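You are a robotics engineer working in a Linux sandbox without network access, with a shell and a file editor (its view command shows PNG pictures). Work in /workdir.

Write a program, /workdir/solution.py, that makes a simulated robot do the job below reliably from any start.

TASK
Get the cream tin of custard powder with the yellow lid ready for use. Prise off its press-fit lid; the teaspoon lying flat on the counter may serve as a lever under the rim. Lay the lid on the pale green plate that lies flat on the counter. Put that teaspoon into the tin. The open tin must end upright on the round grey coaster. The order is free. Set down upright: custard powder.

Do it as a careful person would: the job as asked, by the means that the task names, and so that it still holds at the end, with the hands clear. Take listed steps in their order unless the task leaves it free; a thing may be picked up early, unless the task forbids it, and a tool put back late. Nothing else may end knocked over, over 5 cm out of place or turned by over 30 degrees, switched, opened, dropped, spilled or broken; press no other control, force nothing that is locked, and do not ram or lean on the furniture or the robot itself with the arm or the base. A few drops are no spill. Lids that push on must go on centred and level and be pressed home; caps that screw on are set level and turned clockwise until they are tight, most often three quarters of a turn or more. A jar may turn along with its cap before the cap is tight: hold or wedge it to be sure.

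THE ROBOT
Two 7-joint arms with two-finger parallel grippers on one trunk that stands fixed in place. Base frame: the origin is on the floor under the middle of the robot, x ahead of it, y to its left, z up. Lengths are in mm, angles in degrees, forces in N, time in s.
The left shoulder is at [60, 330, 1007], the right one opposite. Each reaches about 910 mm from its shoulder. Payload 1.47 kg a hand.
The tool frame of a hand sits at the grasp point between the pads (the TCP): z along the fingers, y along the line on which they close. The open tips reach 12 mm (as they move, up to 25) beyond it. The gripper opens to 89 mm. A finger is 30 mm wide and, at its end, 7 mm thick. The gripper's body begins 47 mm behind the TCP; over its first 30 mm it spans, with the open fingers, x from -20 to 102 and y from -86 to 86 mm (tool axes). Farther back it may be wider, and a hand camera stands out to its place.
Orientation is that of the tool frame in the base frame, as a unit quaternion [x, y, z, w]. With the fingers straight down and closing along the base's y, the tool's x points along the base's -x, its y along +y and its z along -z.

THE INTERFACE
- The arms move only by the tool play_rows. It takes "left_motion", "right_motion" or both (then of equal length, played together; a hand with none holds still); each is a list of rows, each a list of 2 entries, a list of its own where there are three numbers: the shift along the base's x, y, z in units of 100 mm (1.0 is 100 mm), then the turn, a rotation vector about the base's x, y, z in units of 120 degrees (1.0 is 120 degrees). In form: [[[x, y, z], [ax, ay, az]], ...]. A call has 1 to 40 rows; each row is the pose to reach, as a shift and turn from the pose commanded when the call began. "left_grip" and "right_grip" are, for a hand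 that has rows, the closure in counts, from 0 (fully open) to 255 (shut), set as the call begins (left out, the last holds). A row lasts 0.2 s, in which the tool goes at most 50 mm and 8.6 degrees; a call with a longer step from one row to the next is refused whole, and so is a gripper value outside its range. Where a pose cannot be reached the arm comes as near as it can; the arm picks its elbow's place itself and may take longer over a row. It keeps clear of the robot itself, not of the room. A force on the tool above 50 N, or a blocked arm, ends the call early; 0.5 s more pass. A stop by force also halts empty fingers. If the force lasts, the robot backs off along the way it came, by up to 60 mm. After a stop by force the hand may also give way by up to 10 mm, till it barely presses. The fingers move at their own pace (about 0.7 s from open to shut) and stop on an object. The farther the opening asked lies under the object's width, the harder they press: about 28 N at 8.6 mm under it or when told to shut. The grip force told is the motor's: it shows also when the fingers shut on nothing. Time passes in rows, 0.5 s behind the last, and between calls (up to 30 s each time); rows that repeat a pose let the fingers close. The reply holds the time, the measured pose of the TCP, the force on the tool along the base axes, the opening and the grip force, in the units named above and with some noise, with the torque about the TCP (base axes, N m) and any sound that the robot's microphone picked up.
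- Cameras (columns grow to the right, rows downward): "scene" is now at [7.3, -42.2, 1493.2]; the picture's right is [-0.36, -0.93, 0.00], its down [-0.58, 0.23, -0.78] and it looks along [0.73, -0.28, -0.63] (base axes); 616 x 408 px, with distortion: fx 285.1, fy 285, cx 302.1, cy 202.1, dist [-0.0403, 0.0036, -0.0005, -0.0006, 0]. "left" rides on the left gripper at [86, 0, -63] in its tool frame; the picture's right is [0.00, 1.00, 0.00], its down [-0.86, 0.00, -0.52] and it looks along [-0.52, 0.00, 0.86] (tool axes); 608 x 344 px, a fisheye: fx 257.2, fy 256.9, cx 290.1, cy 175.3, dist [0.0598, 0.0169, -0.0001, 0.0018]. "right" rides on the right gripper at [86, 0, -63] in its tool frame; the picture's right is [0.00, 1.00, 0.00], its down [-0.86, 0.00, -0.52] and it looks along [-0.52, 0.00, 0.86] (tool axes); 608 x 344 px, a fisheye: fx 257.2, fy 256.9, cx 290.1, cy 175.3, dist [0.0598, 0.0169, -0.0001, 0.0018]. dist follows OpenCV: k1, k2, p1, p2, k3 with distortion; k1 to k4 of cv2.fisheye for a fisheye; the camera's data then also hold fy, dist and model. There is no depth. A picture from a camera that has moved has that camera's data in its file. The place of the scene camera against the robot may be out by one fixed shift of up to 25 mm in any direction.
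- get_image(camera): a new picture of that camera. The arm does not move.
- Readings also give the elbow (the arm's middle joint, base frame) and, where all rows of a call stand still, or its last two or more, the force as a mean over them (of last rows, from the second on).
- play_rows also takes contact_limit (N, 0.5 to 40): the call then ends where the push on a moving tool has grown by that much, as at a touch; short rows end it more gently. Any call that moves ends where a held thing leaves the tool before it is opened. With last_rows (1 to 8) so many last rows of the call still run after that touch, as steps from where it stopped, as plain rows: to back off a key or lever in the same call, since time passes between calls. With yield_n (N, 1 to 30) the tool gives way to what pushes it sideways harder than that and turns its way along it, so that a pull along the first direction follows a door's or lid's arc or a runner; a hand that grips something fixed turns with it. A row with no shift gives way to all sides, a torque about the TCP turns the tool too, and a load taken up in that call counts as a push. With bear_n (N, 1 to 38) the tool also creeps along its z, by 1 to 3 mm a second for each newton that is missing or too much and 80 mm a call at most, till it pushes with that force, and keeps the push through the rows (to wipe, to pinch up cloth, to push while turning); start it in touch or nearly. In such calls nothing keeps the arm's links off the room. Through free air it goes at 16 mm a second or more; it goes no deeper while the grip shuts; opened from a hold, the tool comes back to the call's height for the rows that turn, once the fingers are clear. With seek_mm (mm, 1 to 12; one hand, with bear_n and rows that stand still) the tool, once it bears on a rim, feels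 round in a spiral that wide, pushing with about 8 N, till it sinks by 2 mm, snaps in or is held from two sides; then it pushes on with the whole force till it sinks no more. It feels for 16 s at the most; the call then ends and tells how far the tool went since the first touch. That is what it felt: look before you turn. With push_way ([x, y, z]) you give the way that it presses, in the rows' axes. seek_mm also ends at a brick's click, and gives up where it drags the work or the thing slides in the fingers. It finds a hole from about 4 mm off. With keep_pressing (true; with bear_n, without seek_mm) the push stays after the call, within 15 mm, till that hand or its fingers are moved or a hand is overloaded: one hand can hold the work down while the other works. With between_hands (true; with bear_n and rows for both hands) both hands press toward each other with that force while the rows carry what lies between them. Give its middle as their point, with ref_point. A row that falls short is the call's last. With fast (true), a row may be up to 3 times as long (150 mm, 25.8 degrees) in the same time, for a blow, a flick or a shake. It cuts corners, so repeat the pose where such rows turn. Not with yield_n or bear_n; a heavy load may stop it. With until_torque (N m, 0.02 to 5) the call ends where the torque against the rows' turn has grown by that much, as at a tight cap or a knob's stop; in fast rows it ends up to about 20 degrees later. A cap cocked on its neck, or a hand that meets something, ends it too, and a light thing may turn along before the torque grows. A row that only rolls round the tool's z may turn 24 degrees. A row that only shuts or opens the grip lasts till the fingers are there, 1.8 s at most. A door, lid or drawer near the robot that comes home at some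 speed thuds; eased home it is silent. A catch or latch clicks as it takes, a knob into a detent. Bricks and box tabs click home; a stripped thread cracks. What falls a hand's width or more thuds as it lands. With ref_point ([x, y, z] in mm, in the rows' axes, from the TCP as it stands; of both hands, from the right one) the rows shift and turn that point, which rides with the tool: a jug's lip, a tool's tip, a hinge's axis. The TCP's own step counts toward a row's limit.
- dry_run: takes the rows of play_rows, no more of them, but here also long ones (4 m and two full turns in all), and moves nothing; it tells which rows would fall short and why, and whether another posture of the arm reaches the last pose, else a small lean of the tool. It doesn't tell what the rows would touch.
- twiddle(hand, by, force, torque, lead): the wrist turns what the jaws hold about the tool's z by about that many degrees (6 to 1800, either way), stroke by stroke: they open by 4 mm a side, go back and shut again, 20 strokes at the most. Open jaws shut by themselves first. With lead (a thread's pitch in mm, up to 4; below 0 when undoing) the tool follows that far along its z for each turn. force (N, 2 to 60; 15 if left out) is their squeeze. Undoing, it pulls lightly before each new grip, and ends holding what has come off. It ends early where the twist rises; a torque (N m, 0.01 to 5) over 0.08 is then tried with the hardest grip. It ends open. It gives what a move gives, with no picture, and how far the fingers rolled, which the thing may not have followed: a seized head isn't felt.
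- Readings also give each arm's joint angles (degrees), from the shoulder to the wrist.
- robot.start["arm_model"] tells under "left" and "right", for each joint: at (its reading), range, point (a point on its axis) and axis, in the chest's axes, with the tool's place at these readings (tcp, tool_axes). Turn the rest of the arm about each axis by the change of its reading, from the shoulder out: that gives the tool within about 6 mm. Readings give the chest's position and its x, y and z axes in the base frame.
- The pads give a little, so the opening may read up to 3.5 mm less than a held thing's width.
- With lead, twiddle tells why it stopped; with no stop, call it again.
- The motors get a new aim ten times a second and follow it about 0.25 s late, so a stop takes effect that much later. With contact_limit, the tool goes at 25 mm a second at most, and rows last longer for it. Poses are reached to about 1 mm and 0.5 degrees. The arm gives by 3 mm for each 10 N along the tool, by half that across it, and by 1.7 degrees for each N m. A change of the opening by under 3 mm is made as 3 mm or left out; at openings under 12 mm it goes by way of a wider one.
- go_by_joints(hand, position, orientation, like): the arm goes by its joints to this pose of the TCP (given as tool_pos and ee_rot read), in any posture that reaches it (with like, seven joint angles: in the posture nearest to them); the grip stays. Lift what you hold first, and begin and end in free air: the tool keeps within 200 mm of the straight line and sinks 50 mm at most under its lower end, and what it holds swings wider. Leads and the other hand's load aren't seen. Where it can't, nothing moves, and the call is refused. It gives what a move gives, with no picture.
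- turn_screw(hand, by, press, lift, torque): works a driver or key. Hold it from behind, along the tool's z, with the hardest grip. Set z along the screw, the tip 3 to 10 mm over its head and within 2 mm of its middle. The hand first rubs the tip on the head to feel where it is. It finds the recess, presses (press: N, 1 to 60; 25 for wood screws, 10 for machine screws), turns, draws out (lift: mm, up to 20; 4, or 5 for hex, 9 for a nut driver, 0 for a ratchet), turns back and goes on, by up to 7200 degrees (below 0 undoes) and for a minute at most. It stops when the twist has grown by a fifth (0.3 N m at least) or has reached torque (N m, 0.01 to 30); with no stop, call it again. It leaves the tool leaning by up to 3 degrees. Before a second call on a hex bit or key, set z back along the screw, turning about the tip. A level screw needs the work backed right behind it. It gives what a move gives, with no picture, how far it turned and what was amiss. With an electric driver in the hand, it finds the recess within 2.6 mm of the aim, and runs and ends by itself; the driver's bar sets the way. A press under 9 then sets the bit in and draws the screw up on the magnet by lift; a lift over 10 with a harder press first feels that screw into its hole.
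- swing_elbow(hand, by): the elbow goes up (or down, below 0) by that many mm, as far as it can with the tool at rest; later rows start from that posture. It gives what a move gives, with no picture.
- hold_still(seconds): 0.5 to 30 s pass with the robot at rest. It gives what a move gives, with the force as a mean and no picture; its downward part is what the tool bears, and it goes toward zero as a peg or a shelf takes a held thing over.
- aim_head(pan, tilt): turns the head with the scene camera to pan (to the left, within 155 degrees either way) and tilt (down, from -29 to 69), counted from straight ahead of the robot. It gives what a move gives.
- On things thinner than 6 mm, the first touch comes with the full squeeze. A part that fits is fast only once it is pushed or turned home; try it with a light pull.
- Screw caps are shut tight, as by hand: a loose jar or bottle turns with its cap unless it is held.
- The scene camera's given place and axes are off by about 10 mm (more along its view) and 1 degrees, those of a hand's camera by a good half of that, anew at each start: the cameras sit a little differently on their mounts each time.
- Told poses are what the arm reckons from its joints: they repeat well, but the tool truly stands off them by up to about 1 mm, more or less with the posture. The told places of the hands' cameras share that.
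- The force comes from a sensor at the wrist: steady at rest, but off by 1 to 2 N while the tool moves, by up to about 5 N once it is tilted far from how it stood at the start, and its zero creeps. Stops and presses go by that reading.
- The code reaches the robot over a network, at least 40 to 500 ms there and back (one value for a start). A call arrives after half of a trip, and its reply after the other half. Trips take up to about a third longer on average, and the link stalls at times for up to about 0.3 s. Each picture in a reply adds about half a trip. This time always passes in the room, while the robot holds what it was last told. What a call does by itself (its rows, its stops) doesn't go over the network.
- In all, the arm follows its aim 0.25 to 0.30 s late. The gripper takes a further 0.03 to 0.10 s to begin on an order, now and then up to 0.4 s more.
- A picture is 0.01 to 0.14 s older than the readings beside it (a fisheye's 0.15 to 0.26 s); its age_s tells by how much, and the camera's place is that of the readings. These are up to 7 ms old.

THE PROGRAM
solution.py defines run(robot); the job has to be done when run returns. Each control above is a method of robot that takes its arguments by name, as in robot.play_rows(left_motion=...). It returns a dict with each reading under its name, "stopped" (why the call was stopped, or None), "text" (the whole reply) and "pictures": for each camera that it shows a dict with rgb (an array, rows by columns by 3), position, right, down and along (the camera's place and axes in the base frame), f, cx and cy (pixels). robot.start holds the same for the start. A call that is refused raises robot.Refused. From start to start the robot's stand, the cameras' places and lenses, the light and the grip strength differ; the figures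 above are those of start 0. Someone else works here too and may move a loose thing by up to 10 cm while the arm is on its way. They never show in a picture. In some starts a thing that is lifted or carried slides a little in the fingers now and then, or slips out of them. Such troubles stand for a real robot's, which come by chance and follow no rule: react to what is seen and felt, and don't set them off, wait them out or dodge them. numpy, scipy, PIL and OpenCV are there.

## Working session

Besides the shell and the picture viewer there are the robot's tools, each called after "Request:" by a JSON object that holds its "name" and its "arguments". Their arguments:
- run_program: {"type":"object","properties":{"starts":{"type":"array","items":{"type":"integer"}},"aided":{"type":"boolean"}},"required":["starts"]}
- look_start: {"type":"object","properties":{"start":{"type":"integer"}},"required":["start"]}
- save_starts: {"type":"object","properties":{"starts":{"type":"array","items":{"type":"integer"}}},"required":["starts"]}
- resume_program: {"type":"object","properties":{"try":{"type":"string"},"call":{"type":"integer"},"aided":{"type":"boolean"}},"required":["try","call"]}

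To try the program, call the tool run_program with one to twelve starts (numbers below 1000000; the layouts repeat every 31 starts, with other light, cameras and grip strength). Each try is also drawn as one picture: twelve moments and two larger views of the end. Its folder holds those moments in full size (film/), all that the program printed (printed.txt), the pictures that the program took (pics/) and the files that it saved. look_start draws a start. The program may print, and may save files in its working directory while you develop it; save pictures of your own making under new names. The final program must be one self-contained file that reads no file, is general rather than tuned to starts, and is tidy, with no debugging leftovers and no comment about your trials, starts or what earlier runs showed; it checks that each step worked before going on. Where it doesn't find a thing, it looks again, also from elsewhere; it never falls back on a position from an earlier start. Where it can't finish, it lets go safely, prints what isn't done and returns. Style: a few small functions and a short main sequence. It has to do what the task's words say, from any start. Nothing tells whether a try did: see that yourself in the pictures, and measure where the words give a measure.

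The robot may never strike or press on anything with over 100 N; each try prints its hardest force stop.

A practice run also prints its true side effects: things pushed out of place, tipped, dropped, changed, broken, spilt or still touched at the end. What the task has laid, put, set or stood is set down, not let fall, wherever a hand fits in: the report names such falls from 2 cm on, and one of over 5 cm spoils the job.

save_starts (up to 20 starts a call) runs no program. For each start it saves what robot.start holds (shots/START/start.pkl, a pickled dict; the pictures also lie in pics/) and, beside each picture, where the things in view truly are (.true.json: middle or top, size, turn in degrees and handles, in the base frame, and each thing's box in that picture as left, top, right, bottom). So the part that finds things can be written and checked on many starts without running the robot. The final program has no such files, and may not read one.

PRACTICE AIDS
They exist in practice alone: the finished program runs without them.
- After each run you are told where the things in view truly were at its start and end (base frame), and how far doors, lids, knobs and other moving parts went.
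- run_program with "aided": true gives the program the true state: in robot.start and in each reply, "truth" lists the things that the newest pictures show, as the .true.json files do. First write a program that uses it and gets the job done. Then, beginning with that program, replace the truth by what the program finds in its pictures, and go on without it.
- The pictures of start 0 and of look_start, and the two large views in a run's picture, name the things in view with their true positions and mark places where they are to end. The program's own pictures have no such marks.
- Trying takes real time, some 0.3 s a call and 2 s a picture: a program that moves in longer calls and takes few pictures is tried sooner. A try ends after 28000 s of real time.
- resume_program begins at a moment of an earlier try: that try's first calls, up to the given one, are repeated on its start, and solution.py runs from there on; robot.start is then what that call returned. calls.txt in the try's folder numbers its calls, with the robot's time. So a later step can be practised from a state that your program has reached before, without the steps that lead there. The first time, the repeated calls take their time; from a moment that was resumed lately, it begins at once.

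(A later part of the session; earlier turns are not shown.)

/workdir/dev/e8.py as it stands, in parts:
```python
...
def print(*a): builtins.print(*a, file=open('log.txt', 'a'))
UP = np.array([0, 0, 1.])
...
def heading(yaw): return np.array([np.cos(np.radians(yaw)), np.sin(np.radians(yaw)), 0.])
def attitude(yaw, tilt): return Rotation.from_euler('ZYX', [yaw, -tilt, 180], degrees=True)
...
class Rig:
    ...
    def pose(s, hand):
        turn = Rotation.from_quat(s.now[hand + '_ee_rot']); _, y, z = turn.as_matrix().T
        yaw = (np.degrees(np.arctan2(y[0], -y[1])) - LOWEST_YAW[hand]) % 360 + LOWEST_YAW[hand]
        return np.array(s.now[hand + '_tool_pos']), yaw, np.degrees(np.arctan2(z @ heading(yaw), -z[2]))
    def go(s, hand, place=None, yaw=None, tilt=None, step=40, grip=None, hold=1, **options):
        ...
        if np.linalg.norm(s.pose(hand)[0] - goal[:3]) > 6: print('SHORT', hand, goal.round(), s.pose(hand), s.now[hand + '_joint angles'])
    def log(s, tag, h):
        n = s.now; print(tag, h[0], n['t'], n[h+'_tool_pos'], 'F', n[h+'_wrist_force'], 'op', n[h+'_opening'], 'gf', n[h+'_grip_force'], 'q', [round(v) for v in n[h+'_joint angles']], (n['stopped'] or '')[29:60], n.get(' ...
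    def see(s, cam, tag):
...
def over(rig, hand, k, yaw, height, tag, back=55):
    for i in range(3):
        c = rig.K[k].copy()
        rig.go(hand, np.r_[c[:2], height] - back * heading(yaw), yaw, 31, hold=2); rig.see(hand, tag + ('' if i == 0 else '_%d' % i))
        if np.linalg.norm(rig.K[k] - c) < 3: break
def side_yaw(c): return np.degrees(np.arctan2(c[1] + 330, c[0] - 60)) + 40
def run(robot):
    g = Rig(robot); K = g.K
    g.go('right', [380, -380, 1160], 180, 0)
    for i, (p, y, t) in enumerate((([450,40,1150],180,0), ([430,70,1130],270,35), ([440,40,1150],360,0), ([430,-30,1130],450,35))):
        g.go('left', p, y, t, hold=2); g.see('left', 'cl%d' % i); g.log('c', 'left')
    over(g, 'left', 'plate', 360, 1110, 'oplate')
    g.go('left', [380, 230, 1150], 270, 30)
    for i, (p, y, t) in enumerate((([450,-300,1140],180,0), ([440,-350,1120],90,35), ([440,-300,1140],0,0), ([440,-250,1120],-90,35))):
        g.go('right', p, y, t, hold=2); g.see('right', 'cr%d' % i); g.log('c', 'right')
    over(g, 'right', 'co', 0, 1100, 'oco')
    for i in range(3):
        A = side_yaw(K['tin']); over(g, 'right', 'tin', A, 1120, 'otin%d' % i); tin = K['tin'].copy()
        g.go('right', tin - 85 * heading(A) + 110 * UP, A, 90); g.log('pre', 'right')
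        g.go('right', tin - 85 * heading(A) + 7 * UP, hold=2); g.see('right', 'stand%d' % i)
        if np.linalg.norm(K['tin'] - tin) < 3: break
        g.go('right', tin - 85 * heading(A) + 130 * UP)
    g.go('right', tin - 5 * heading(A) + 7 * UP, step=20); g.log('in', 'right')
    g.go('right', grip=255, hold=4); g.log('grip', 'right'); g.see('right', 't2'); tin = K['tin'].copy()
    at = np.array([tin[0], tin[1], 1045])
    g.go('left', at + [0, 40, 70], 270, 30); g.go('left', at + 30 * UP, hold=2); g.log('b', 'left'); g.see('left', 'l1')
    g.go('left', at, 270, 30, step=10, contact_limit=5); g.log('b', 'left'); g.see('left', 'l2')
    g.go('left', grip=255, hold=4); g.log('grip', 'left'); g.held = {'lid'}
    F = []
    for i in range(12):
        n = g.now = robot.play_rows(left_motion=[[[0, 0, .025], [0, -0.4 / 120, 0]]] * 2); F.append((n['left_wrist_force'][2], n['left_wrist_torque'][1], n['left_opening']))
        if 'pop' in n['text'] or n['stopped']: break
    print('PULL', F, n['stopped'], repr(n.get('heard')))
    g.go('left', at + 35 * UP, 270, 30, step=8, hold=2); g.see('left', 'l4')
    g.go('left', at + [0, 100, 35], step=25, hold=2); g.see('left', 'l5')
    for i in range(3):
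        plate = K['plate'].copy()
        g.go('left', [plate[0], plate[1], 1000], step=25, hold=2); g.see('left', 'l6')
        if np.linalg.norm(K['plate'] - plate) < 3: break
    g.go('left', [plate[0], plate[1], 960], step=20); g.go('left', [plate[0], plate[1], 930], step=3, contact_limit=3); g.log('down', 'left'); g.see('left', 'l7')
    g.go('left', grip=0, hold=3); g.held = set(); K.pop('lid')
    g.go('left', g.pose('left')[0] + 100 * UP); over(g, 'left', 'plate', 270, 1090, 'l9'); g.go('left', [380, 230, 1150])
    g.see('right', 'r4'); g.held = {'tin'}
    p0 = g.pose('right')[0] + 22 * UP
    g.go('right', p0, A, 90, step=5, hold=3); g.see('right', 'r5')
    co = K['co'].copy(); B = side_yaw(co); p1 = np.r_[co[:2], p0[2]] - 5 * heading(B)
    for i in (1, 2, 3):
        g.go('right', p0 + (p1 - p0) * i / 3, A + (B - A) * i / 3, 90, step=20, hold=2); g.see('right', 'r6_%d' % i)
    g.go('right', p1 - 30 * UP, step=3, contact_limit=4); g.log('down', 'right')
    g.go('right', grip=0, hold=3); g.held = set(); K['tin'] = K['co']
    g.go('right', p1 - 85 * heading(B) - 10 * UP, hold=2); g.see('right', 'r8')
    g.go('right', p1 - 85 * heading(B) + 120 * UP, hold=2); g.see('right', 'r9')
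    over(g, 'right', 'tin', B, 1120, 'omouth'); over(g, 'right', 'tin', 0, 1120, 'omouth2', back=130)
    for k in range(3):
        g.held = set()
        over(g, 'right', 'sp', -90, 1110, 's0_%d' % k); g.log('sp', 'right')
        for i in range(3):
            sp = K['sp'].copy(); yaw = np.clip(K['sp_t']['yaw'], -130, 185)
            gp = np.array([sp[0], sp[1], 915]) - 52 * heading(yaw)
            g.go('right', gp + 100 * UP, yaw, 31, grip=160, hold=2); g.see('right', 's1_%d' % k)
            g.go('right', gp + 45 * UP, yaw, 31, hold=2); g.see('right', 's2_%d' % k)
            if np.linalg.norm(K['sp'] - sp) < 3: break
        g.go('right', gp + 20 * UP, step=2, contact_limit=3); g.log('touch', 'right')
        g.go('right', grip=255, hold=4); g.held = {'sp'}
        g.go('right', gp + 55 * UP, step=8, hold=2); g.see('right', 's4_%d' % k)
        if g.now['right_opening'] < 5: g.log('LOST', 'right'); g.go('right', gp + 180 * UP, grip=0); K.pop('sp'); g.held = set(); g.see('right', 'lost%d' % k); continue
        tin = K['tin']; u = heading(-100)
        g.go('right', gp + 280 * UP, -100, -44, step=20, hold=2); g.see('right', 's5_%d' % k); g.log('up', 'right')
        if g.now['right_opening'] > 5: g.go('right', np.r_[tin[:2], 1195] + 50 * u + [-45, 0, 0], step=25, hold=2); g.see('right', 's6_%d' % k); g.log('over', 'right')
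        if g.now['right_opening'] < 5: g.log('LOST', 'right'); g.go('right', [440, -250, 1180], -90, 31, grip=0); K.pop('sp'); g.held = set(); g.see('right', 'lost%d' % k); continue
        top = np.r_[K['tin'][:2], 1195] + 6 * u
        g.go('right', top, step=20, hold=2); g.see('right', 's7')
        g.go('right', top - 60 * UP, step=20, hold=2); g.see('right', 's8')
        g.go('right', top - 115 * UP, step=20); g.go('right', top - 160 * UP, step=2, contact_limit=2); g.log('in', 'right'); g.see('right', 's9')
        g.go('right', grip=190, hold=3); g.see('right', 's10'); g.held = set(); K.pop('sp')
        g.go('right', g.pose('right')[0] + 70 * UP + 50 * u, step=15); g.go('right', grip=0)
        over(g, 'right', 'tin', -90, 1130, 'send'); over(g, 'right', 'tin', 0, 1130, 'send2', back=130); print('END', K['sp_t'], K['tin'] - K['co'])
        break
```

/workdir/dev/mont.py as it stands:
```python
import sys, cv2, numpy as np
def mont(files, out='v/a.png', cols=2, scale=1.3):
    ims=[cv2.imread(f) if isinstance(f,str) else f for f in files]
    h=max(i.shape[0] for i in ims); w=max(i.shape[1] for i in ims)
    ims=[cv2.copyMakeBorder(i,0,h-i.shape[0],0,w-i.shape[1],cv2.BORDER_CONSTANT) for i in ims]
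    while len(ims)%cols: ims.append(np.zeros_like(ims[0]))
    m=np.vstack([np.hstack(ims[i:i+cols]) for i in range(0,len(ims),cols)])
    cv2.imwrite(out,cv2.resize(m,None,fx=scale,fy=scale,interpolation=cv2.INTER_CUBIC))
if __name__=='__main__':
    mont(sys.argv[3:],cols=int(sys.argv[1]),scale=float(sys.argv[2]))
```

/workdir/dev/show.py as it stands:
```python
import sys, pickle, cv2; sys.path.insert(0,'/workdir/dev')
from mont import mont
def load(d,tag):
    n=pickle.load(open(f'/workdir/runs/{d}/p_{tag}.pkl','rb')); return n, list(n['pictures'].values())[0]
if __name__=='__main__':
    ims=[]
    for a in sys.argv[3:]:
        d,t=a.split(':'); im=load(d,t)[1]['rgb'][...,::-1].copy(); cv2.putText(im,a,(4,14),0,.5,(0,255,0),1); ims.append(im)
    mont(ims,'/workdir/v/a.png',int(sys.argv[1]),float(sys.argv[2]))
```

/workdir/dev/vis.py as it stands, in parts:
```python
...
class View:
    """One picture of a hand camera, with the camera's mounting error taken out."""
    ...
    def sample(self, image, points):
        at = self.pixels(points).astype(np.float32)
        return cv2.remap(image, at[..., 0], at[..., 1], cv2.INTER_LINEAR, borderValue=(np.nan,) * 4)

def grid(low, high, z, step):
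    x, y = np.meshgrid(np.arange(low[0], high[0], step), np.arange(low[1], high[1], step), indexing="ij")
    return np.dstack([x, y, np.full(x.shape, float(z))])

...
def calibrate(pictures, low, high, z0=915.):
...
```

View /workdir/v/a.png

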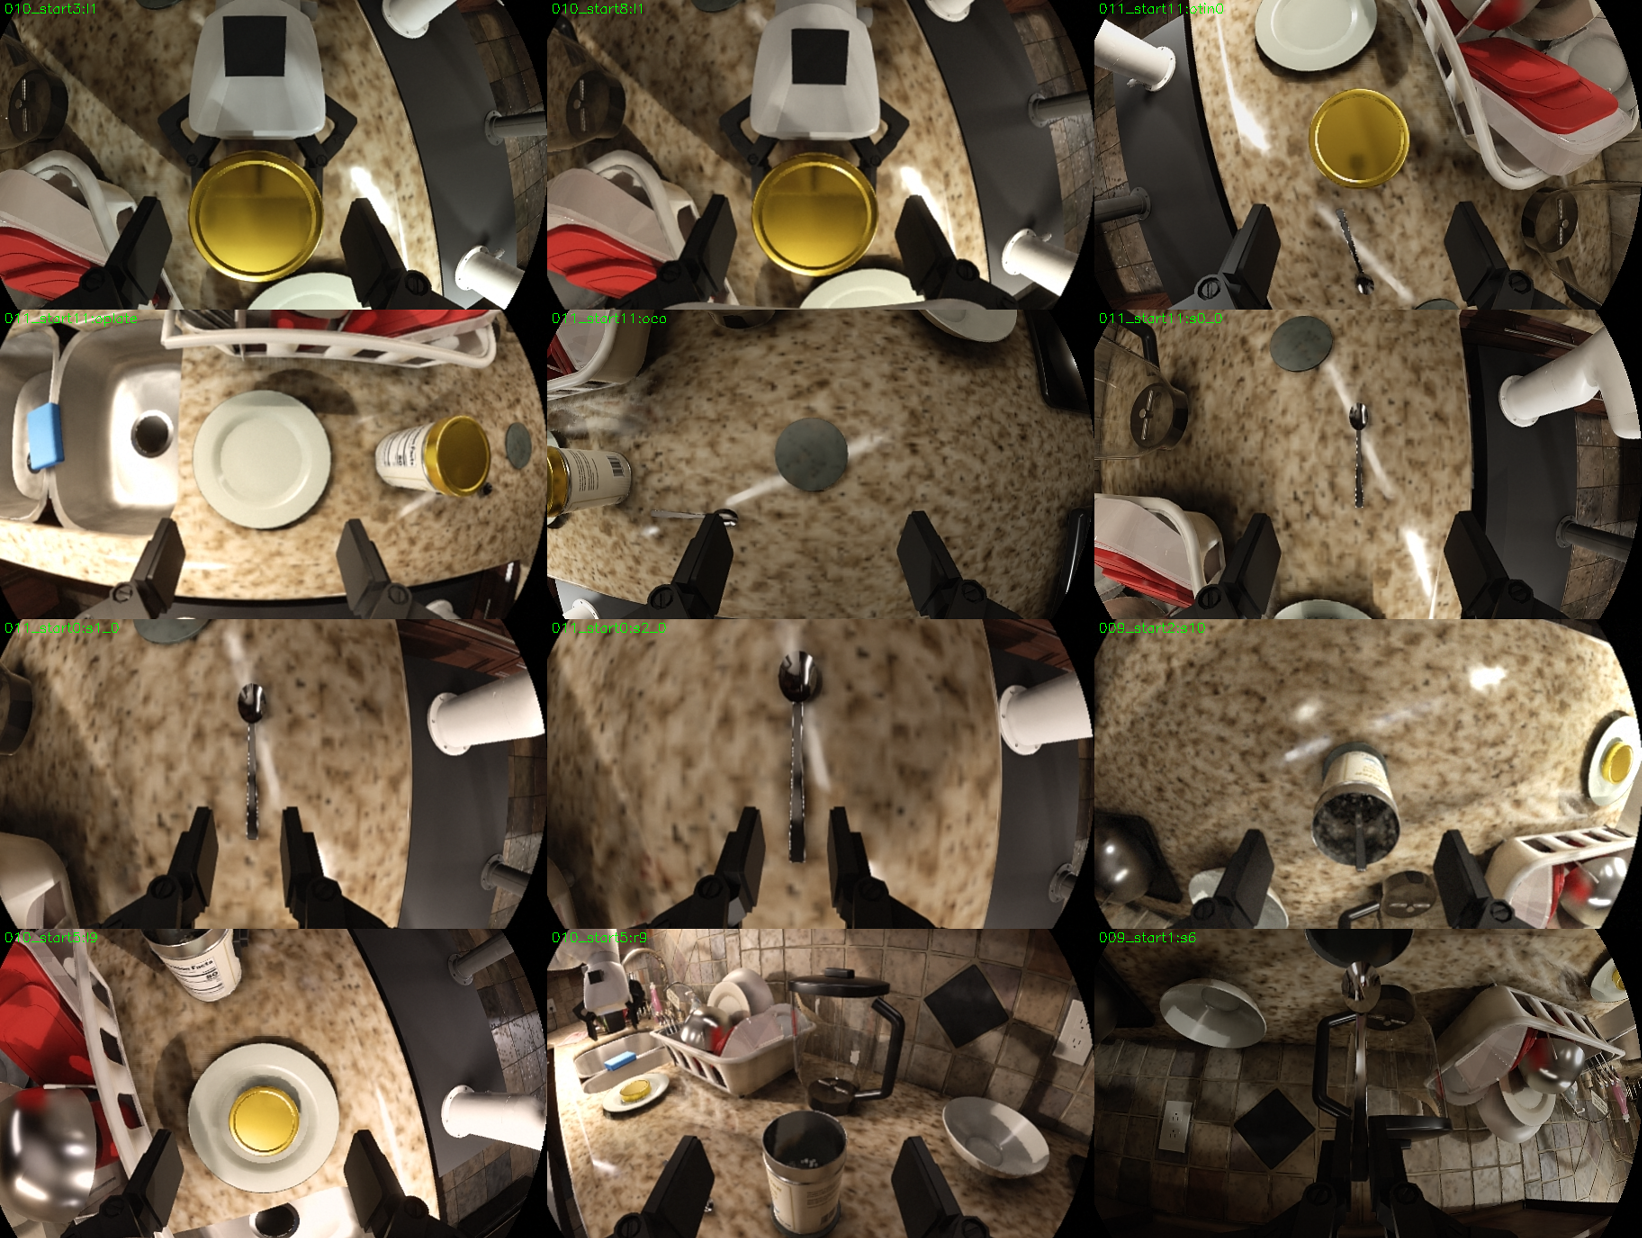

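```bash
cd /workdir; python3 - <<'E'
src=open('dev/e8.py').read()
head=src[:src.index('def run(robot):')]
head=head.replace("    def log(s, tag, h):","""    def swing(s, hand, place, yaw, tilt, like):
        s.now = s.robot.go_by_joints(hand=hand, position=[float(v) for v in place], orientation=[float(v) for v in attitude(yaw, tilt).as_quat()], like=like)
    def log(s, tag, h):""").replace("(n['stopped'] or '')[29:60], n.get('heard', ''))","n[h+'_elbow'], (n['stopped'] or '')[29:60], n.get('heard', ''))")
body='''def run(robot):
    g = Rig(robot); K = g.K
    g.go('right', [380, -380, 1160], 180, 0)
    for i, (p, y, t) in enumerate((([450,40,1150],180,0), ([430,70,1130],270,35), ([440,40,1150],360,0), ([410,20,1110],360,35))):
        g.go('left', p, y, t, hold=2); g.see('left', 'cl%d' % i)
    g.log('c', 'left')
    over(g, 'left', 'plate', 270, 1110, 'oplate')
    g.go('left', [400, 200, 1150], 270, 31)
    for i, (p, y, t) in enumerate((([450,-300,1140],180,0), ([440,-350,1120],90,35), ([440,-300,1140],0,0), ([440,-250,1120],-90,35))):
        g.go('right', p, y, t, hold=2); g.see('right', 'cr%d' % i)
    over(g, 'right', 'co', 0, 1100, 'oco')
    g.go('right', [400, -330, 1130], 90, 31); g.log('c', 'right')
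    over(g, 'left', 'tin', 270, 1130, 'otin'); g.log('otin', 'left')
    A = side_yaw(K['tin'])
    g.swing('right', K['tin'] - 130 * heading(A) + 130 * UP, A, 90, [-8, 5, 6, 140, 92, 85, -140]); g.log('pre', 'right')
    if g.now['right_joint angles'][5] < 50: print('BAD POSTURE'); return
    for i in range(3):
        tin = K['tin'].copy(); A = side_yaw(tin)
        g.go('right', tin - 85 * heading(A) + 7 * UP, A, 90, hold=2); g.see('left', 'stand%d' % i)
        if np.linalg.norm(K['tin'] - tin) < 3: break
        g.go('right', tin - 130 * heading(A) + 130 * UP)
    g.go('right', tin - 5 * heading(A) + 7 * UP, step=20); g.log('in', 'right')
    g.go('right', grip=255, hold=4); g.log('grip', 'right'); g.see('right', 't2'); tin = K['tin'].copy()
    if g.now['right_opening'] < 70: return
    at = np.array([tin[0], tin[1], 1045]); Y = A + 180
    g.go('left', at + 45 * UP - 43 * heading(Y), Y, 30, hold=2); g.see('left', 'l0')
    g.go('left', at + 30 * UP, hold=2); g.see('left', 'l1')
    g.go('left', at, Y, 30, step=10, contact_limit=5); g.log('b', 'left'); g.see('left', 'l2')
    g.go('left', grip=255, hold=4); g.log('grip', 'left'); g.held = {'lid'}
    F = []
    for i in range(12):
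        n = g.now = robot.play_rows(left_motion=[[[0, 0, .025], [0, 0, 0]]] * 2); F.append((n['left_wrist_force'][2], n['left_opening']))
        if 'pop' in n['text'] or n['stopped']: break
    print('PULL', F, n['stopped'], repr(n.get('heard')))
    g.go('left', at + 35 * UP, Y, 30, step=8, hold=2); g.see('left', 'l4'); g.see('right', 'r3')
    g.go('left', at + [0, 100, 35], step=25, hold=2); g.see('left', 'l5')
    for i in range(3):
        plate = K['plate'].copy()
        g.go('left', [plate[0], plate[1], 1040], step=25, hold=2); g.see('left', 'l6a')
        g.go('left', [plate[0], plate[1], 975], step=25, hold=2); g.see('left', 'l6')
        if np.linalg.norm(K['plate'] - plate) < 3: break
    g.go('left', [plate[0], plate[1], 930], step=3, contact_limit=3); g.log('down', 'left'); g.see('left', 'l7')
    g.go('left', grip=0, hold=3); g.held = set(); K.pop('lid')
    g.go('left', g.pose('left')[0] + 100 * UP); over(g, 'left', 'plate', 270, 1090, 'l9')
    g.go('left', [430, 0, 1200], 290, 31)
    over(g, 'left', 'co', 290, 1200, 'wc0', back=110); g.log('watch', 'left')
    g.see('right', 'r4'); g.held = {'tin'}
    p0 = g.pose('right')[0] + 22 * UP
    g.go('right', p0, A, 90, step=5, hold=3); g.see('right', 'r5')
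    co = K['co'].copy(); B = side_yaw(co); p1 = np.r_[co[:2], p0[2]] - 5 * heading(B)
    for i in (1, 2, 3):
        g.go('right', p0 + (p1 - p0) * i / 3, A + (B - A) * i / 3, 90, step=20, hold=2); g.see('right', 'r6_%d' % i); g.see('left', 'wc%d' % i)
    g.go('right', p1 - 30 * UP, step=3, contact_limit=4); g.log('down', 'right')
    g.go('right', grip=0, hold=3); g.held = set(); K['tin'] = K['co']
    g.go('right', p1 - 85 * heading(B) - 10 * UP, hold=2); g.see('right', 'r8'); g.see('left', 'wc4')
    g.go('left', [400, 150, 1200], 270, 31)
    g.go('right', p1 - 85 * heading(B) + 120 * UP, hold=2); g.see('right', 'r9')
    over(g, 'right', 'tin', 0, 1120, 'omouth2', back=130); g.log('om', 'right'); over(g, 'right', 'tin', -90, 1120, 'omouth')
    for k in range(3):
        g.held = set()
        over(g, 'right', 'sp', -90, 1110, 's0_%d' % k); g.log('sp', 'right')
        for i in range(3):
            sp = K['sp'].copy(); yaw = np.clip(K['sp_t']['yaw'], -130, 185)
            gp = np.array([sp[0], sp[1], 915]) - 52 * heading(yaw)
            g.go('right', gp + 100 * UP, yaw, 31, grip=160, hold=2); g.see('right', 's1_%d' % k)
            if np.linalg.norm(K['sp'] - sp) > 3: continue
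            g.go('right', gp + 45 * UP, yaw, 31, hold=2); g.see('right', 's2_%d' % k)
            if np.linalg.norm(K['sp'] - sp) < 3: break
        g.go('right', gp + 20 * UP, step=2, contact_limit=3); g.log('touch', 'right')
        g.go('right', grip=255, hold=4); g.held = {'sp'}
        g.go('right', gp + 55 * UP, step=8, hold=2); g.see('right', 's4_%d' % k)
        if g.now['right_opening'] < 5: g.log('LOST', 'right'); g.go('right', gp + 180 * UP, grip=0); K.pop('sp'); g.held = set(); g.see('right', 'lost%d' % k); continue
        tin = K['tin']; u = heading(-100)
        g.go('right', gp + 280 * UP, -100, -44, step=20, hold=2); g.see('right', 's5_%d' % k); g.log('up', 'right')
        if g.now['right_opening'] > 5: g.go('right', np.r_[tin[:2], 1195] - 50 * u, step=25, hold=2); g.see('right', 's6_%d' % k); g.log('over', 'right')
        if g.now['right_opening'] < 5: g.log('LOST', 'right'); g.go('right', [440, -250, 1180], -90, 31, grip=0); K.pop('sp'); g.held = set(); g.see('right', 'lost%d' % k); continue
        top = np.r_[K['tin'][:2], 1195] + 6 * u
        g.go('right', top, step=20, hold=2); g.see('right', 's7')
        g.go('right', top - 60 * UP, step=20, hold=2); g.see('right', 's8')
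        g.go('right', top - 115 * UP, step=20); g.go('right', top - 160 * UP, step=2, contact_limit=2); g.log('in', 'right'); g.see('right', 's9')
        g.go('right', grip=190, hold=3); g.see('right', 's10'); g.held = set(); K.pop('sp')
        g.go('right', g.pose('right')[0] + 70 * UP + 50 * u, step=15); g.go('right', grip=0)
        over(g, 'right', 'tin', -90, 1120, 'send'); over(g, 'right', 'tin', 0, 1120, 'send2', back=130); print('END', K['sp_t'], K['tin'] - K['co'])
        break
'''
open('dev/e9.py','w').write(head+body); open('solution.py','w').write(head+body)
E
```

```text
(no output)
```

Request:
{"name": "run_program", "arguments": {"starts": [12,13], "aided": true}}

```text
start 12: the program ran to its end; ended at 147 s after 114 calls; force stops 0; side effects: none; picture: runs/012_start12/film.png
truly, at the start (base frame, mm): custard powder tin middle [550.0, -100.0, 978.0], turned -90.0 degrees; lid middle [550.0, -100.0, 1035.0], turned -90.0 degrees; side plate middle [550.0, 100.0, 924.0], turned -90.0 degrees; slate coaster middle [580.0, -400.0, 918.0], turned -90.0 degrees; teaspoon middle [500.0, -240.0, 918.0], turned -90.0 degrees; dessert spoon middle [698.0, 166.0, 1008.0], turned 92.0 degrees; dessert spoon middle [713.0, 166.0, 1008.0], turned 93.0 degrees; dessert spoon middle [727.0, 166.0, 1008.0], turned 93.0 degrees; dessert spoon middle [741.0, 166.0, 1008.0], turned 94.0 degrees; small steel bowl middle [772.0, 42.0, 1039.0], turned -67.0 degrees; dishwasher power button middle [352.0, -280.0, 853.0], slid to -0.0 (shut 0.0, open 3.0); red beaker middle [736.0, 49.0, 968.0], turned -92.0 degrees; dishwasher start button middle [352.0, -320.0, 853.0], slid to -0.0 (shut 0.0, open 3.0)
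truly, at the end (base frame, mm): custard powder tin middle [581.0, -400.0, 984.0], turned -123.0 degrees; lid middle [551.0, 100.0, 929.0], turned -90.0 degrees; side plate middle [550.0, 100.0, 924.0], turned -90.0 degrees; slate coaster middle [580.0, -400.0, 918.0], turned -90.0 degrees; teaspoon middle [583.0, -394.0, 988.0], turned -99.0 degrees; dishwasher start button middle [352.0, -320.0, 853.0], slid to -0.0 (shut 0.0, open 3.0); dishwasher power button middle [352.0, -280.0, 853.0], slid to -0.0 (shut 0.0, open 3.0); dessert spoon middle [698.0, 166.0, 1008.0], turned 92.0 degrees; dessert spoon middle [713.0, 166.0, 1008.0], turned 93.0 degrees; dessert spoon middle [727.0, 166.0, 1008.0], turned 93.0 degrees; blender lid middle [810.0, -305.0, 1159.0], turned -98.0 degrees; dessert spoon middle [741.0, 166.0, 1008.0], turned 94.0 degrees; blender jug middle [806.0, -332.0, 1030.0], turned -98.0 degrees; blender beater middle [810.0, -305.0, 951.0], turned to 0.0 degrees (shut 0.0, open 360.0); red beaker middle [736.0, 49.0, 968.0], turned -92.0 degrees; small steel bowl middle [772.0, 42.0, 1039.0], turned -67.0 degrees
truly, parts that move: dishwasher power button slides from 0 (shut) to 3 (open) mm: -0 at the start, -0 to -0 on the way, -0 at the end; dishwasher start button slides from 0 (shut) to 3 (open) mm: -0 at the start, -0 to -0 on the way, -0 at the end; blender beater turns from 0 (shut) to 360 (open) degrees: 0 at the start, 0 to 0 on the way, 0 at the end

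start 13: the program ran to its end; ended at 167 s after 114 calls; force stops 0; side effects: none; picture: runs/012_start13/film.png
truly, at the start (base frame, mm): custard powder tin middle [500.0, -50.0, 978.0], turned -90.0 degrees; lid middle [500.0, -50.0, 1035.0], turned -90.0 degrees; side plate middle [500.0, 150.0, 924.0], turned -90.0 degrees; slate coaster middle [530.0, -350.0, 918.0], turned -90.0 degrees; teaspoon middle [450.0, -190.0, 918.0], turned -90.0 degrees; blender lid middle [760.0, -255.0, 1159.0], turned -98.0 degrees; dessert spoon middle [648.0, 216.0, 1008.0], turned 92.0 degrees; dessert spoon middle [662.0, 216.0, 1008.0], turned 93.0 degrees
truly, at the end (base frame, mm): custard powder tin middle [530.0, -350.0, 984.0], turned -125.0 degrees; lid middle [500.0, 150.0, 929.0], turned -90.0 degrees; side plate middle [500.0, 150.0, 924.0], turned -90.0 degrees; slate coaster middle [530.0, -350.0, 918.0], turned -90.0 degrees; teaspoon middle [532.0, -343.0, 987.0], turned -101.0 degrees; dessert spoon middle [648.0, 216.0, 1008.0], turned 92.0 degrees; dessert spoon middle [662.0, 216.0, 1008.0], turned 93.0 degrees; dessert spoon middle [677.0, 216.0, 1008.0], turned 93.0 degrees; dessert spoon middle [691.0, 216.0, 1008.0], turned 94.0 degrees; small steel bowl middle [722.0, 92.0, 1039.0], turned -67.0 degrees; red beaker middle [686.0, 99.0, 968.0], turned -92.0 degrees; blender lid middle [760.0, -255.0, 1159.0], turned -98.0 degrees; blender jug middle [756.0, -282.0, 1030.0], turned -98.0 degrees; red box lid middle [705.0, -10.0, 991.0], turned -90.0 degrees; blender beater middle [760.0, -255.0, 951.0], turned to 0.0 degrees (shut 0.0, open 360.0); long red box lid middle [710.0, -34.0, 1005.0], turned -90.0 degrees
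truly, parts that move: blender beater turns from 0 (shut) to 360 (open) degrees: 0 at the start, 0 to 0 on the way, 0 at the end
```

```bash
cd /workdir; cut -c1-200 runs/012_start12/log.txt; echo; grep -E "MOVED|LOST|SHORT|PULL|^pre|^om|^sp|^up|^in" runs/012_start13/log.txt | cut -c1-200; python3 dev/show.py 4 0.7 012_start12:{otin,stand0,l0,l4,l5,l6a,l6,wc0,wc1,wc2,wc3,wc4,r4,r5,r8,omouth2,omouth,s4_0,s5_0,s7,s8,s10,send,send2}
```

```text
c l 13.1 [409.5, 19.8, 1109.8] F [0.0, 0.1, -0.4] op 88.8 gf 0.1 q [13, -24, 33, 125, -15, 52, 53] [-25.0, 321.0, 1291.9]  
c r 38.3 [399.7, -329.4, 1130.0] F [-0.3, 0.7, 0.5] op 88.8 gf 0.1 q [62, -51, -51, 117, -9, 88, -70] [-0.1, -534.1, 1216.1]  
otin l 40.9 [549.6, -45.3, 1130.0] F [0.6, 0.7, 0.3] op 88.8 gf 0.1 q [43, 16, -19, 79, 34, 74, -71] [166.1, 254.2, 1275.0]  
pre r 43.8 [495.9, -217.7, 1107.8] F [-0.8, 1.4, -0.3] op 88.8 gf 0.1 q [-15, -16, -2, 143, 94, 83, -128] [32.8, -324.1, 1303.2]  
in r 47.2 [547.8, -104.4, 985.1] F [-0.8, 0.9, 0.0] op 88.8 gf 0.0 q [-5, 8, 8, 138, 113, 74, -150] [152.0, -329.9, 1290.1]  
grip r 49.2 [547.3, -105.5, 985.1] F [-0.5, 0.8, 0.0] op 77.2 gf 27.8 q [-5, 8, 8, 138, 113, 74, -150] [152.0, -329.9, 1290.1]  
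b l 54.6 [549.9, -100.2, 1045.0] F [0.7, 0.7, 0.7] op 88.8 gf 0.1 q [40, 34, -15, 64, 39, 83, -92] [223.9, 208.0, 1223.0]  
grip l 56.2 [550.0, -100.0, 1045.3] F [0.4, 1.1, 1.1] op 85.6 gf 27.6 q [40, 34, -15, 64, 39, 84, -92] [225.0, 207.9, 1223.0]  
PULL [(-2.8, 85.6), (-6.1, 85.6), (-9.4, 85.6), (-11.6, 85.6), (0.5, 85.6)] None 'pop'
  in hand l4 lid [-5.  0. 10.] -90.0 1 [1061.0, 1082.0] 85.6 0.3
  in hand r3 lid [-5.  0. 10.] -90.0 1 [1061.0, 1082.0] 85.6 0.3
  in hand l5 lid [-5.  0.  9.] -90.0 1 [1059.0, 1080.0] 85.6 0.4
  in hand l6a lid [-5. -0.  9.] -90.0 1 [1019.0, 1040.0] 85.6 0.4
  in hand l6 lid [-5.  0.  8.] -90.0 1 [955.0, 975.0] 85.6 0.5
down l 73.5 [550.4, 99.6, 939.7] F [0.8, 0.6, 0.7] op 85.6 gf 27.6 q [31, 20, -20, 100, 38, 74, -118] [195.0, 271.0, 1264.9] : the force on the tool changed 
  in hand l7 lid [-6. -0.  9.] -90.0 1 [920.0, 939.0] 85.6 0.7
SHORT left [ 542. -297. 1200.  290.   31.] (array([ 516.1, -225.9, 1199.5]), np.float64(290.18469380465126), np.float64(30.808160274619613)) [46.0, 44.3, 3.5, 24.7, 8.7, 82.2, -21.0]
watch l 82.7 [516.1, -225.9, 1199.5] F [0.6, 0.7, -0.2] op 88.8 gf 0.1 q [46, 44, 4, 25, 9, 82, -21] [225.9, 153.9, 1180.0]  
  in hand r5 tin [-7.  0.  6.] -90.0 0 [937.0, 1063.0] 77.2 -2.6
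  in hand r6_1 tin [-6.  0.  6.] -100.0 0 [937.0, 1063.0] 77.2 -2.5
  in hand wc1 tin [-6.  0.  6.] -100.0 0 [937.0, 1063.0] 77.2 -2.5
  in hand r6_2 tin [-6.  0.  6.] -112.0 0 [936.0, 1063.0] 77.2 -2.8
  in hand wc2 tin [-6.  0.  6.] -112.0 0 [936.0, 1063.0] 77.2 -2.8
  in hand r6_3 tin [-7.  1.  6.] -123.0 0 [937.0, 1063.0] 77.2 -2.8
  in hand wc3 tin [-7.  1.  6.] -123.0 0 [937.0, 1063.0] 77.2 -2.8
down r 94.0 [575.9, -402.9, 990.8] F [-0.1, 0.7, -0.7] op 77.2 gf 27.7 q [-21, 5, -10, 141, 113, 76, -148] [127.9, -366.0, 1295.1] : the force on the tool changed 
om r 104.9 [451.1, -400.5, 1120.3] F [0.3, 0.4, -0.1] op 88.8 gf 0.0 q [-51, -44, 25, 135, 36, 61, -39] [-31.0, -184.0, 1250.0]  
sp r 110.6 [500.4, -185.1, 1110.2] F [0.4, -0.6, -0.1] op 88.8 gf 0.1 q [-90, -61, 71, 85, 30, 104, 76] [110.9, -80.8, 1163.1]  
touch r 116.4 [500.1, -187.7, 944.2] F [0.1, -0.7, 0.5] op 32.7 gf 0.0 q [-83, -73, 81, 107, 41, 87, 78] [78.2, -47.8, 1102.0] ): the force on the tool change 
  in hand s4_0 sp [31.  0. 50.] -90.0 0 [940.0, 946.0] 10.5 -0.9
  in hand s5_0 sp [32.  0. 50.] -99.0 75 [1071.0, 1203.0] 10.5 -0.2
up r 123.2 [500.2, -188.4, 1194.9] F [-0.6, 0.7, -0.2] op 10.5 gf 27.6 q [-82, -29, 56, 102, 68, 106, 81] [87.0, -206.9, 1277.1]  
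  in hand s6_0 sp [31. -0. 50.] -99.0 75 [1071.0, 1203.0] 10.5 -0.3
over r 125.8 [589.5, -351.0, 1195.0] F [-0.8, 0.8, -0.3] op 10.5 gf 28.1 q [-155, -26, 110, 70, 68, 116, 75] [212.9, -314.0, 1262.1]  
  in hand s7 sp [31. -0. 50.] -99.0 75 [1071.0, 1203.0] 10.5 0.0
  in hand s8 sp [31.  0. 50.] -99.0 75 [1011.0, 1143.0] 10.5 0.2
in r 135.0 [580.9, -406.6, 1047.6] F [-0.5, 0.6, 0.5] op 10.5 gf 27.7 q [-154, -32, 109, 90, 65, 107, 55] [232.9, -299.9, 1248.0] ): the force on the tool change 
  in hand s9 sp [32. -0. 49.] -100.0 74 [924.0, 1055.0] 10.5 0.5
  in hand s10 sp [32.  0. 52.] -99.0 70 [924.0, 1053.0] 22.4 0.4
END {'name': 'teaspoon', 'centre': [583.0, -394.0, 988.0], 'size': [135.0, 24.0, 6.0], 'yaw': -99.0, 'tilt': 70, 'foot_top_z': [924.0, 1052.0]} [ 1.  0. 66.]

pre r 48.0 [460.6, -174.2, 1108.5] F [0.2, -0.5, 0.0] op 88.8 gf 0.1 q [-8, -19, -4, 146, 92, 85, -128] [16.1, -327.0, 1300.8]  
in r 52.0 [498.7, -54.9, 984.7] F [-0.1, -0.2, -0.3] op 88.8 gf 0.0 q [3, 5, 6, 141, 112, 76, -150] [138.9, -321.0, 1294.2]  
PULL [(-3.6, 85.3), (-7.2, 85.3), (-9.8, 85.3), (-11.7, 85.3), (-0.3, 85.3)] None 'pop'
om r 118.6 [400.6, -350.3, 1119.8] F [0.0, -0.5, -0.7] op 88.3 gf 0.0 q [-51, -60, 26, 141, 40, 70, -37] [-68.0, -137.1, 1193.1]  
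sp r 124.9 [450.0, -134.9, 1109.3] F [0.0, -0.6, -0.3] op 88.3 gf 0.1 q [-86, -72, 61, 85, 38, 114, 73] [88.0, -57.0, 1122.0]  
up r 139.4 [449.6, -138.0, 1195.1] F [0.3, -0.6, -0.8] op 10.4 gf 27.5 q [-78, -46, 46, 110, 77, 116, 82] [59.1, -141.8, 1238.0]  
in r 153.1 [529.5, -355.5, 1046.6] F [0.3, -0.8, -0.5] op 10.4 gf 28.3 q [-124, -21, 89, 108, 59, 98, 56] [162.0, -273.0, 1281.0] ): the force on the tool change 
```

View /workdir/v/a.png

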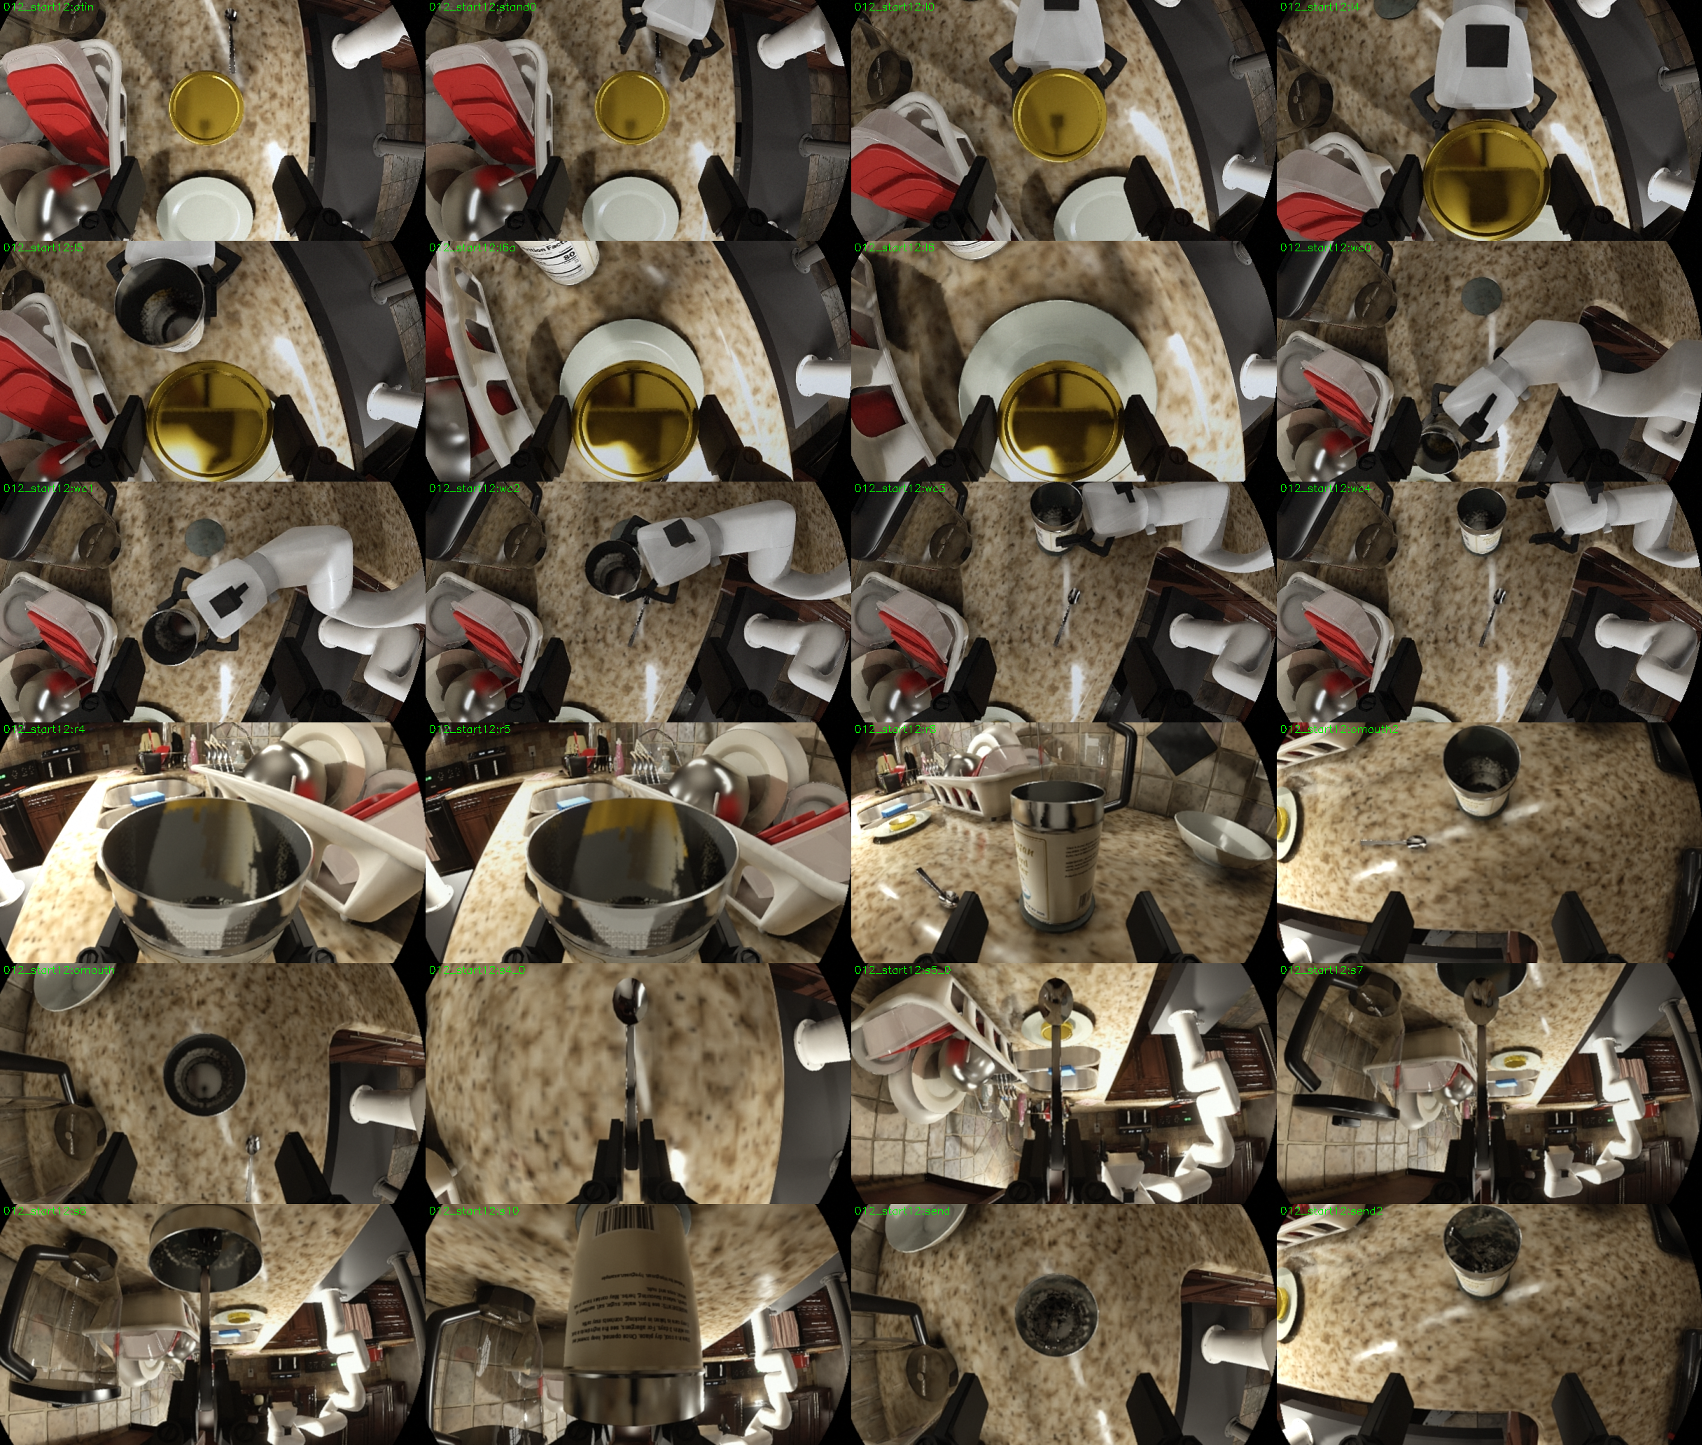

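```bash
cd /workdir; cat > dev/det.py <<'E'
import cv2, numpy as np
from scipy.optimize import least_squares
from vis import View, grid, calibrate

LOW, HIGH = (300, -620), (700, 320)

def ramp(x, zero, one):
    return np.clip((x - zero) / (one - zero), 0, 1)

def shades(view, counter):
    """Maps of how yellow, grey and dark each pixel is, against the counter's own colour."""
    logs = np.log(cv2.GaussianBlur(view.picture["rgb"].astype(np.float32), (0, 0), 0.8) + 12)
    tones = np.dstack([logs[..., 0] - logs[..., 1], logs[..., 1] - logs[..., 2], logs.mean(2)])
    near = view.sample(tones, grid(view.place[:2] - 160, view.place[:2] + 160, counter, 5)).reshape(-1, 3)
    near = near[(near[:, 0] > 0.04) & (near[:, 0] < 0.3)]
    red, yellow, light = np.moveaxis(tones - np.median(near, axis=0), 2, 0)
    return {"yellow": ramp(yellow, 0.12, 0.4) * ramp(red, 0.3, 0.2), "grey": ramp(red, -0.03, -0.11),
            "dark": ramp(light, -0.3, -0.9)}

def find_disc(view, shade, radius, z, step=2.0):
    plane = grid(LOW, HIGH, z, step)
    flat = view.sample(shade, plane)
    inner, outer = np.nan_to_num(flat), np.nan_to_num(1 - flat)
    turns = np.linspace(0, 2 * np.pi, 60, endpoint=False)
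    ways = np.c_[np.cos(turns), np.sin(turns)]
    def shifted(image, by):
        return cv2.warpAffine(image, np.float32([[1, 0, -by[1] / step], [0, 1, -by[0] / step]]), image.shape[::-1])
    votes = sum(shifted(inner, (radius - 4) * w) * shifted(outer, (radius + 4) * w) for w in ways) / len(ways)
    centre = plane.reshape(-1, 3)[votes.argmax(), :2]
    radii = radius + np.arange(-7, 7.1, 0.25)
    for _ in range(2):
        spokes = centre + ways[:, None] * radii[:, None]
        profile = view.sample(shade, np.dstack([spokes, np.full(spokes.shape[:2], z)]))
        sharp = np.isfinite(profile).all(1) & (profile[:, :12].mean(1) - profile[:, -12:].mean(1) > 0.4)
        if sharp.sum() < 8: return centre, votes.max(), 0, 0, 0
        edge = centre + ways[sharp] * radii[np.cumsum(profile[sharp] - 0.5, axis=1).argmax(1)][:, None]
        fit = least_squares(lambda c: np.r_[np.linalg.norm(edge - c[:2], axis=1) - c[2], 0.5*(c[2] - radius)], np.r_[centre, radius], loss="cauchy", f_scale=0.7)
        centre = fit.x[:2]
    return centre, votes.max(), (np.abs(fit.fun[:-1]) < 1.5).sum() / len(ways), fit.x[2], np.median(np.abs(fit.fun))
E
cat > dev/data.py <<'E'
import sys, pickle, glob, os; sys.path.insert(0,'/workdir/dev')
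from vis import *
NAMES=dict(tin='custard powder tin', lid='lid', plate='side plate', co='slate coaster', sp='teaspoon')
def load(d,tag):
    n=pickle.load(open(f'/workdir/runs/{d}/p_{tag}.pkl','rb')); h=list(n['pictures'])[0]; return n,h,n['pictures'][h]
def cal(d,h):
    f=f'/workdir/runs/{d}/cal_{h}.npy'
    if not os.path.exists(f):
        P=[load(d,f'c{h[0]}{i}')[2] for i in range(4)]
        lo,hi={'left':((290,-300),(680,300)),'right':((290,-600),(680,0))}[h]
        np.save(f,calibrate(P,lo,hi)[0])
    return np.load(f)
def view(d,tag):
    n,h,p=load(d,tag); c=cal(d,h); return n,View(p,c[:6]),c[6]
def truth(n,k):
    for t in n['truth']:
        if t['name']==NAMES[k]: return t
RUNS=[os.path.basename(d) for d in sorted(glob.glob('/workdir/runs/009*')+glob.glob('/workdir/runs/01[012]*'))]
def has(d,t): return os.path.exists(f'/workdir/runs/{d}/p_{t}.pkl')
np.set_printoptions(precision=2, suppress=True, linewidth=170)
E
cat > dev/t3.py <<'E'
from data import *; from det import *
for d in RUNS:
    print(d[4:], 'L',cal(d,'left'),'R',cal(d,'right')[[0,1,2,6]])
for d in RUNS:
  for tag in ('l0','l1'):
    if not has(d,tag): continue
    n,v,z=view(d,tag); c,vo,inl,r,m=find_disc(v,shades(v,z)['yellow'],39,z+128)
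    e=c-truth(n,'lid')['centre'][:2]; R=Rotation.from_quat(n['left_ee_rot']).as_matrix()
    print(d[4:],tag,e,'closing %.1f'%(e@R[:2,1]),np.array([vo,inl,r,m]))
E
cd dev; time python3 t3.py
```

```text
start1 L [  3.89  -1.52  -8.57   0.63   0.54  -0.66 914.06] R [ -1.71   4.95  -3.94 919.17]
start2 L [ -3.91   2.16   1.66   0.08  -0.45  -0.01 914.74] R [  1.53  -2.41  -7.32 914.57]
start10 L [  0.21   2.79  -2.69   0.03  -0.07   0.09 914.17] R [  0.16  -0.61 -12.64 915.37]
start3 L [  2.81   5.17  -0.61  -0.21   0.26  -0.41 916.05] R [  4.86   2.38  -0.57 919.41]
start4 L [  6.94   4.62   7.07  -0.07   0.07   0.59 914.74] R [  0.15  -5.25  -3.14 904.55]
start5 L [  0.22   4.95  -7.67   1.18  -0.48  -0.17 916.47] R [  1.96   2.01   7.76 913.56]
start6 L [  1.55  -6.89   0.76  -0.06  -0.31   0.24 917.12] R [  3.18   2.06  10.08 917.22]
start7 L [  5.75   0.78   1.25  -0.2    0.24  -0.22 912.79] R [  1.98   0.1   -0.13 916.66]
start8 L [ -4.68   4.93  -9.18  -0.19   0.14  -0.57 915.13] R [ -3.95  -1.33  -2.55 913.06]
start9 L [ -4.15  -7.12  -3.18  -0.1    0.64  -0.32 915.3 ] R [  4.74  -3.44  -6.93 914.08]
start0 L [ -1.33   4.82 -13.51  -0.49   0.4    0.23 914.23] R [  6.63   2.68   0.14 914.95]
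start11 L [  1.96  -3.47 -15.71  -0.09  -0.43  -0.18 915.41] R [ -2.76   1.99  -1.39 917.16]
start12 L [ -3.65   3.19  -1.96  -0.05   0.03   0.08 916.9 ] R [ -0.26  -2.11   6.97 915.19]
start13 L [ -3.81   1.72  -5.39  -0.32   0.12   0.04 918.64] R [  7.92   4.64   0.84 914.43]
start1 l1 [-0.25 -0.66] closing 0.0 [ 0.88  0.77 40.3   0.5 ]
start2 l1 [-0.08  0.5 ] closing 0.2 [ 0.89  0.7  39.9   0.37]
start10 l1 [-0.37  0.48] closing 0.5 [ 0.94  0.73 39.95  0.26]
start3 l1 [-0.35  0.9 ] closing 0.6 [ 0.95  0.8  40.03  0.3 ]
start4 l1 [-0.16  0.08] closing 0.2 [ 0.97  0.85 39.88  0.39]
start5 l1 [-0.11  0.79] closing 0.4 [ 0.94  0.77 39.84  0.34]
start6 l1 [-0.96  0.12] closing 0.9 [ 0.91  0.82 39.48  0.25]
start7 l1 [-0.23  0.58] closing 0.4 [ 0.86  0.78 40.59  0.29]
start8 l1 [0.12 1.04] closing 0.2 [ 0.95  0.68 39.76  0.46]
start9 l1 [-1.06 -0.07] closing 1.0 [ 0.95  0.85 39.56  0.35]
start0 l1 [-0.29  0.53] closing 0.3 [ 0.81  0.77 40.9   0.38]
start11 l1 [0.27 0.94] closing -0.3 [ 0.91  0.72 39.91  0.38]
start12 l0 [-0.66 -0.18] closing 0.5 [ 1.    0.97 38.96  0.32]
start12 l1 [-1.32 -1.11] closing 0.7 [ 0.96  0.7  39.01  0.3 ]
start13 l0 [0.58 1.1 ] closing -0.2 [ 1.    0.97 38.64  0.39]
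start13 l1 [-0.32 -1.09] closing -0.0 [ 0.96  0.72 38.38  0.38]
real	0m28.664s
user	0m36.222s
sys	0m1.489s
```

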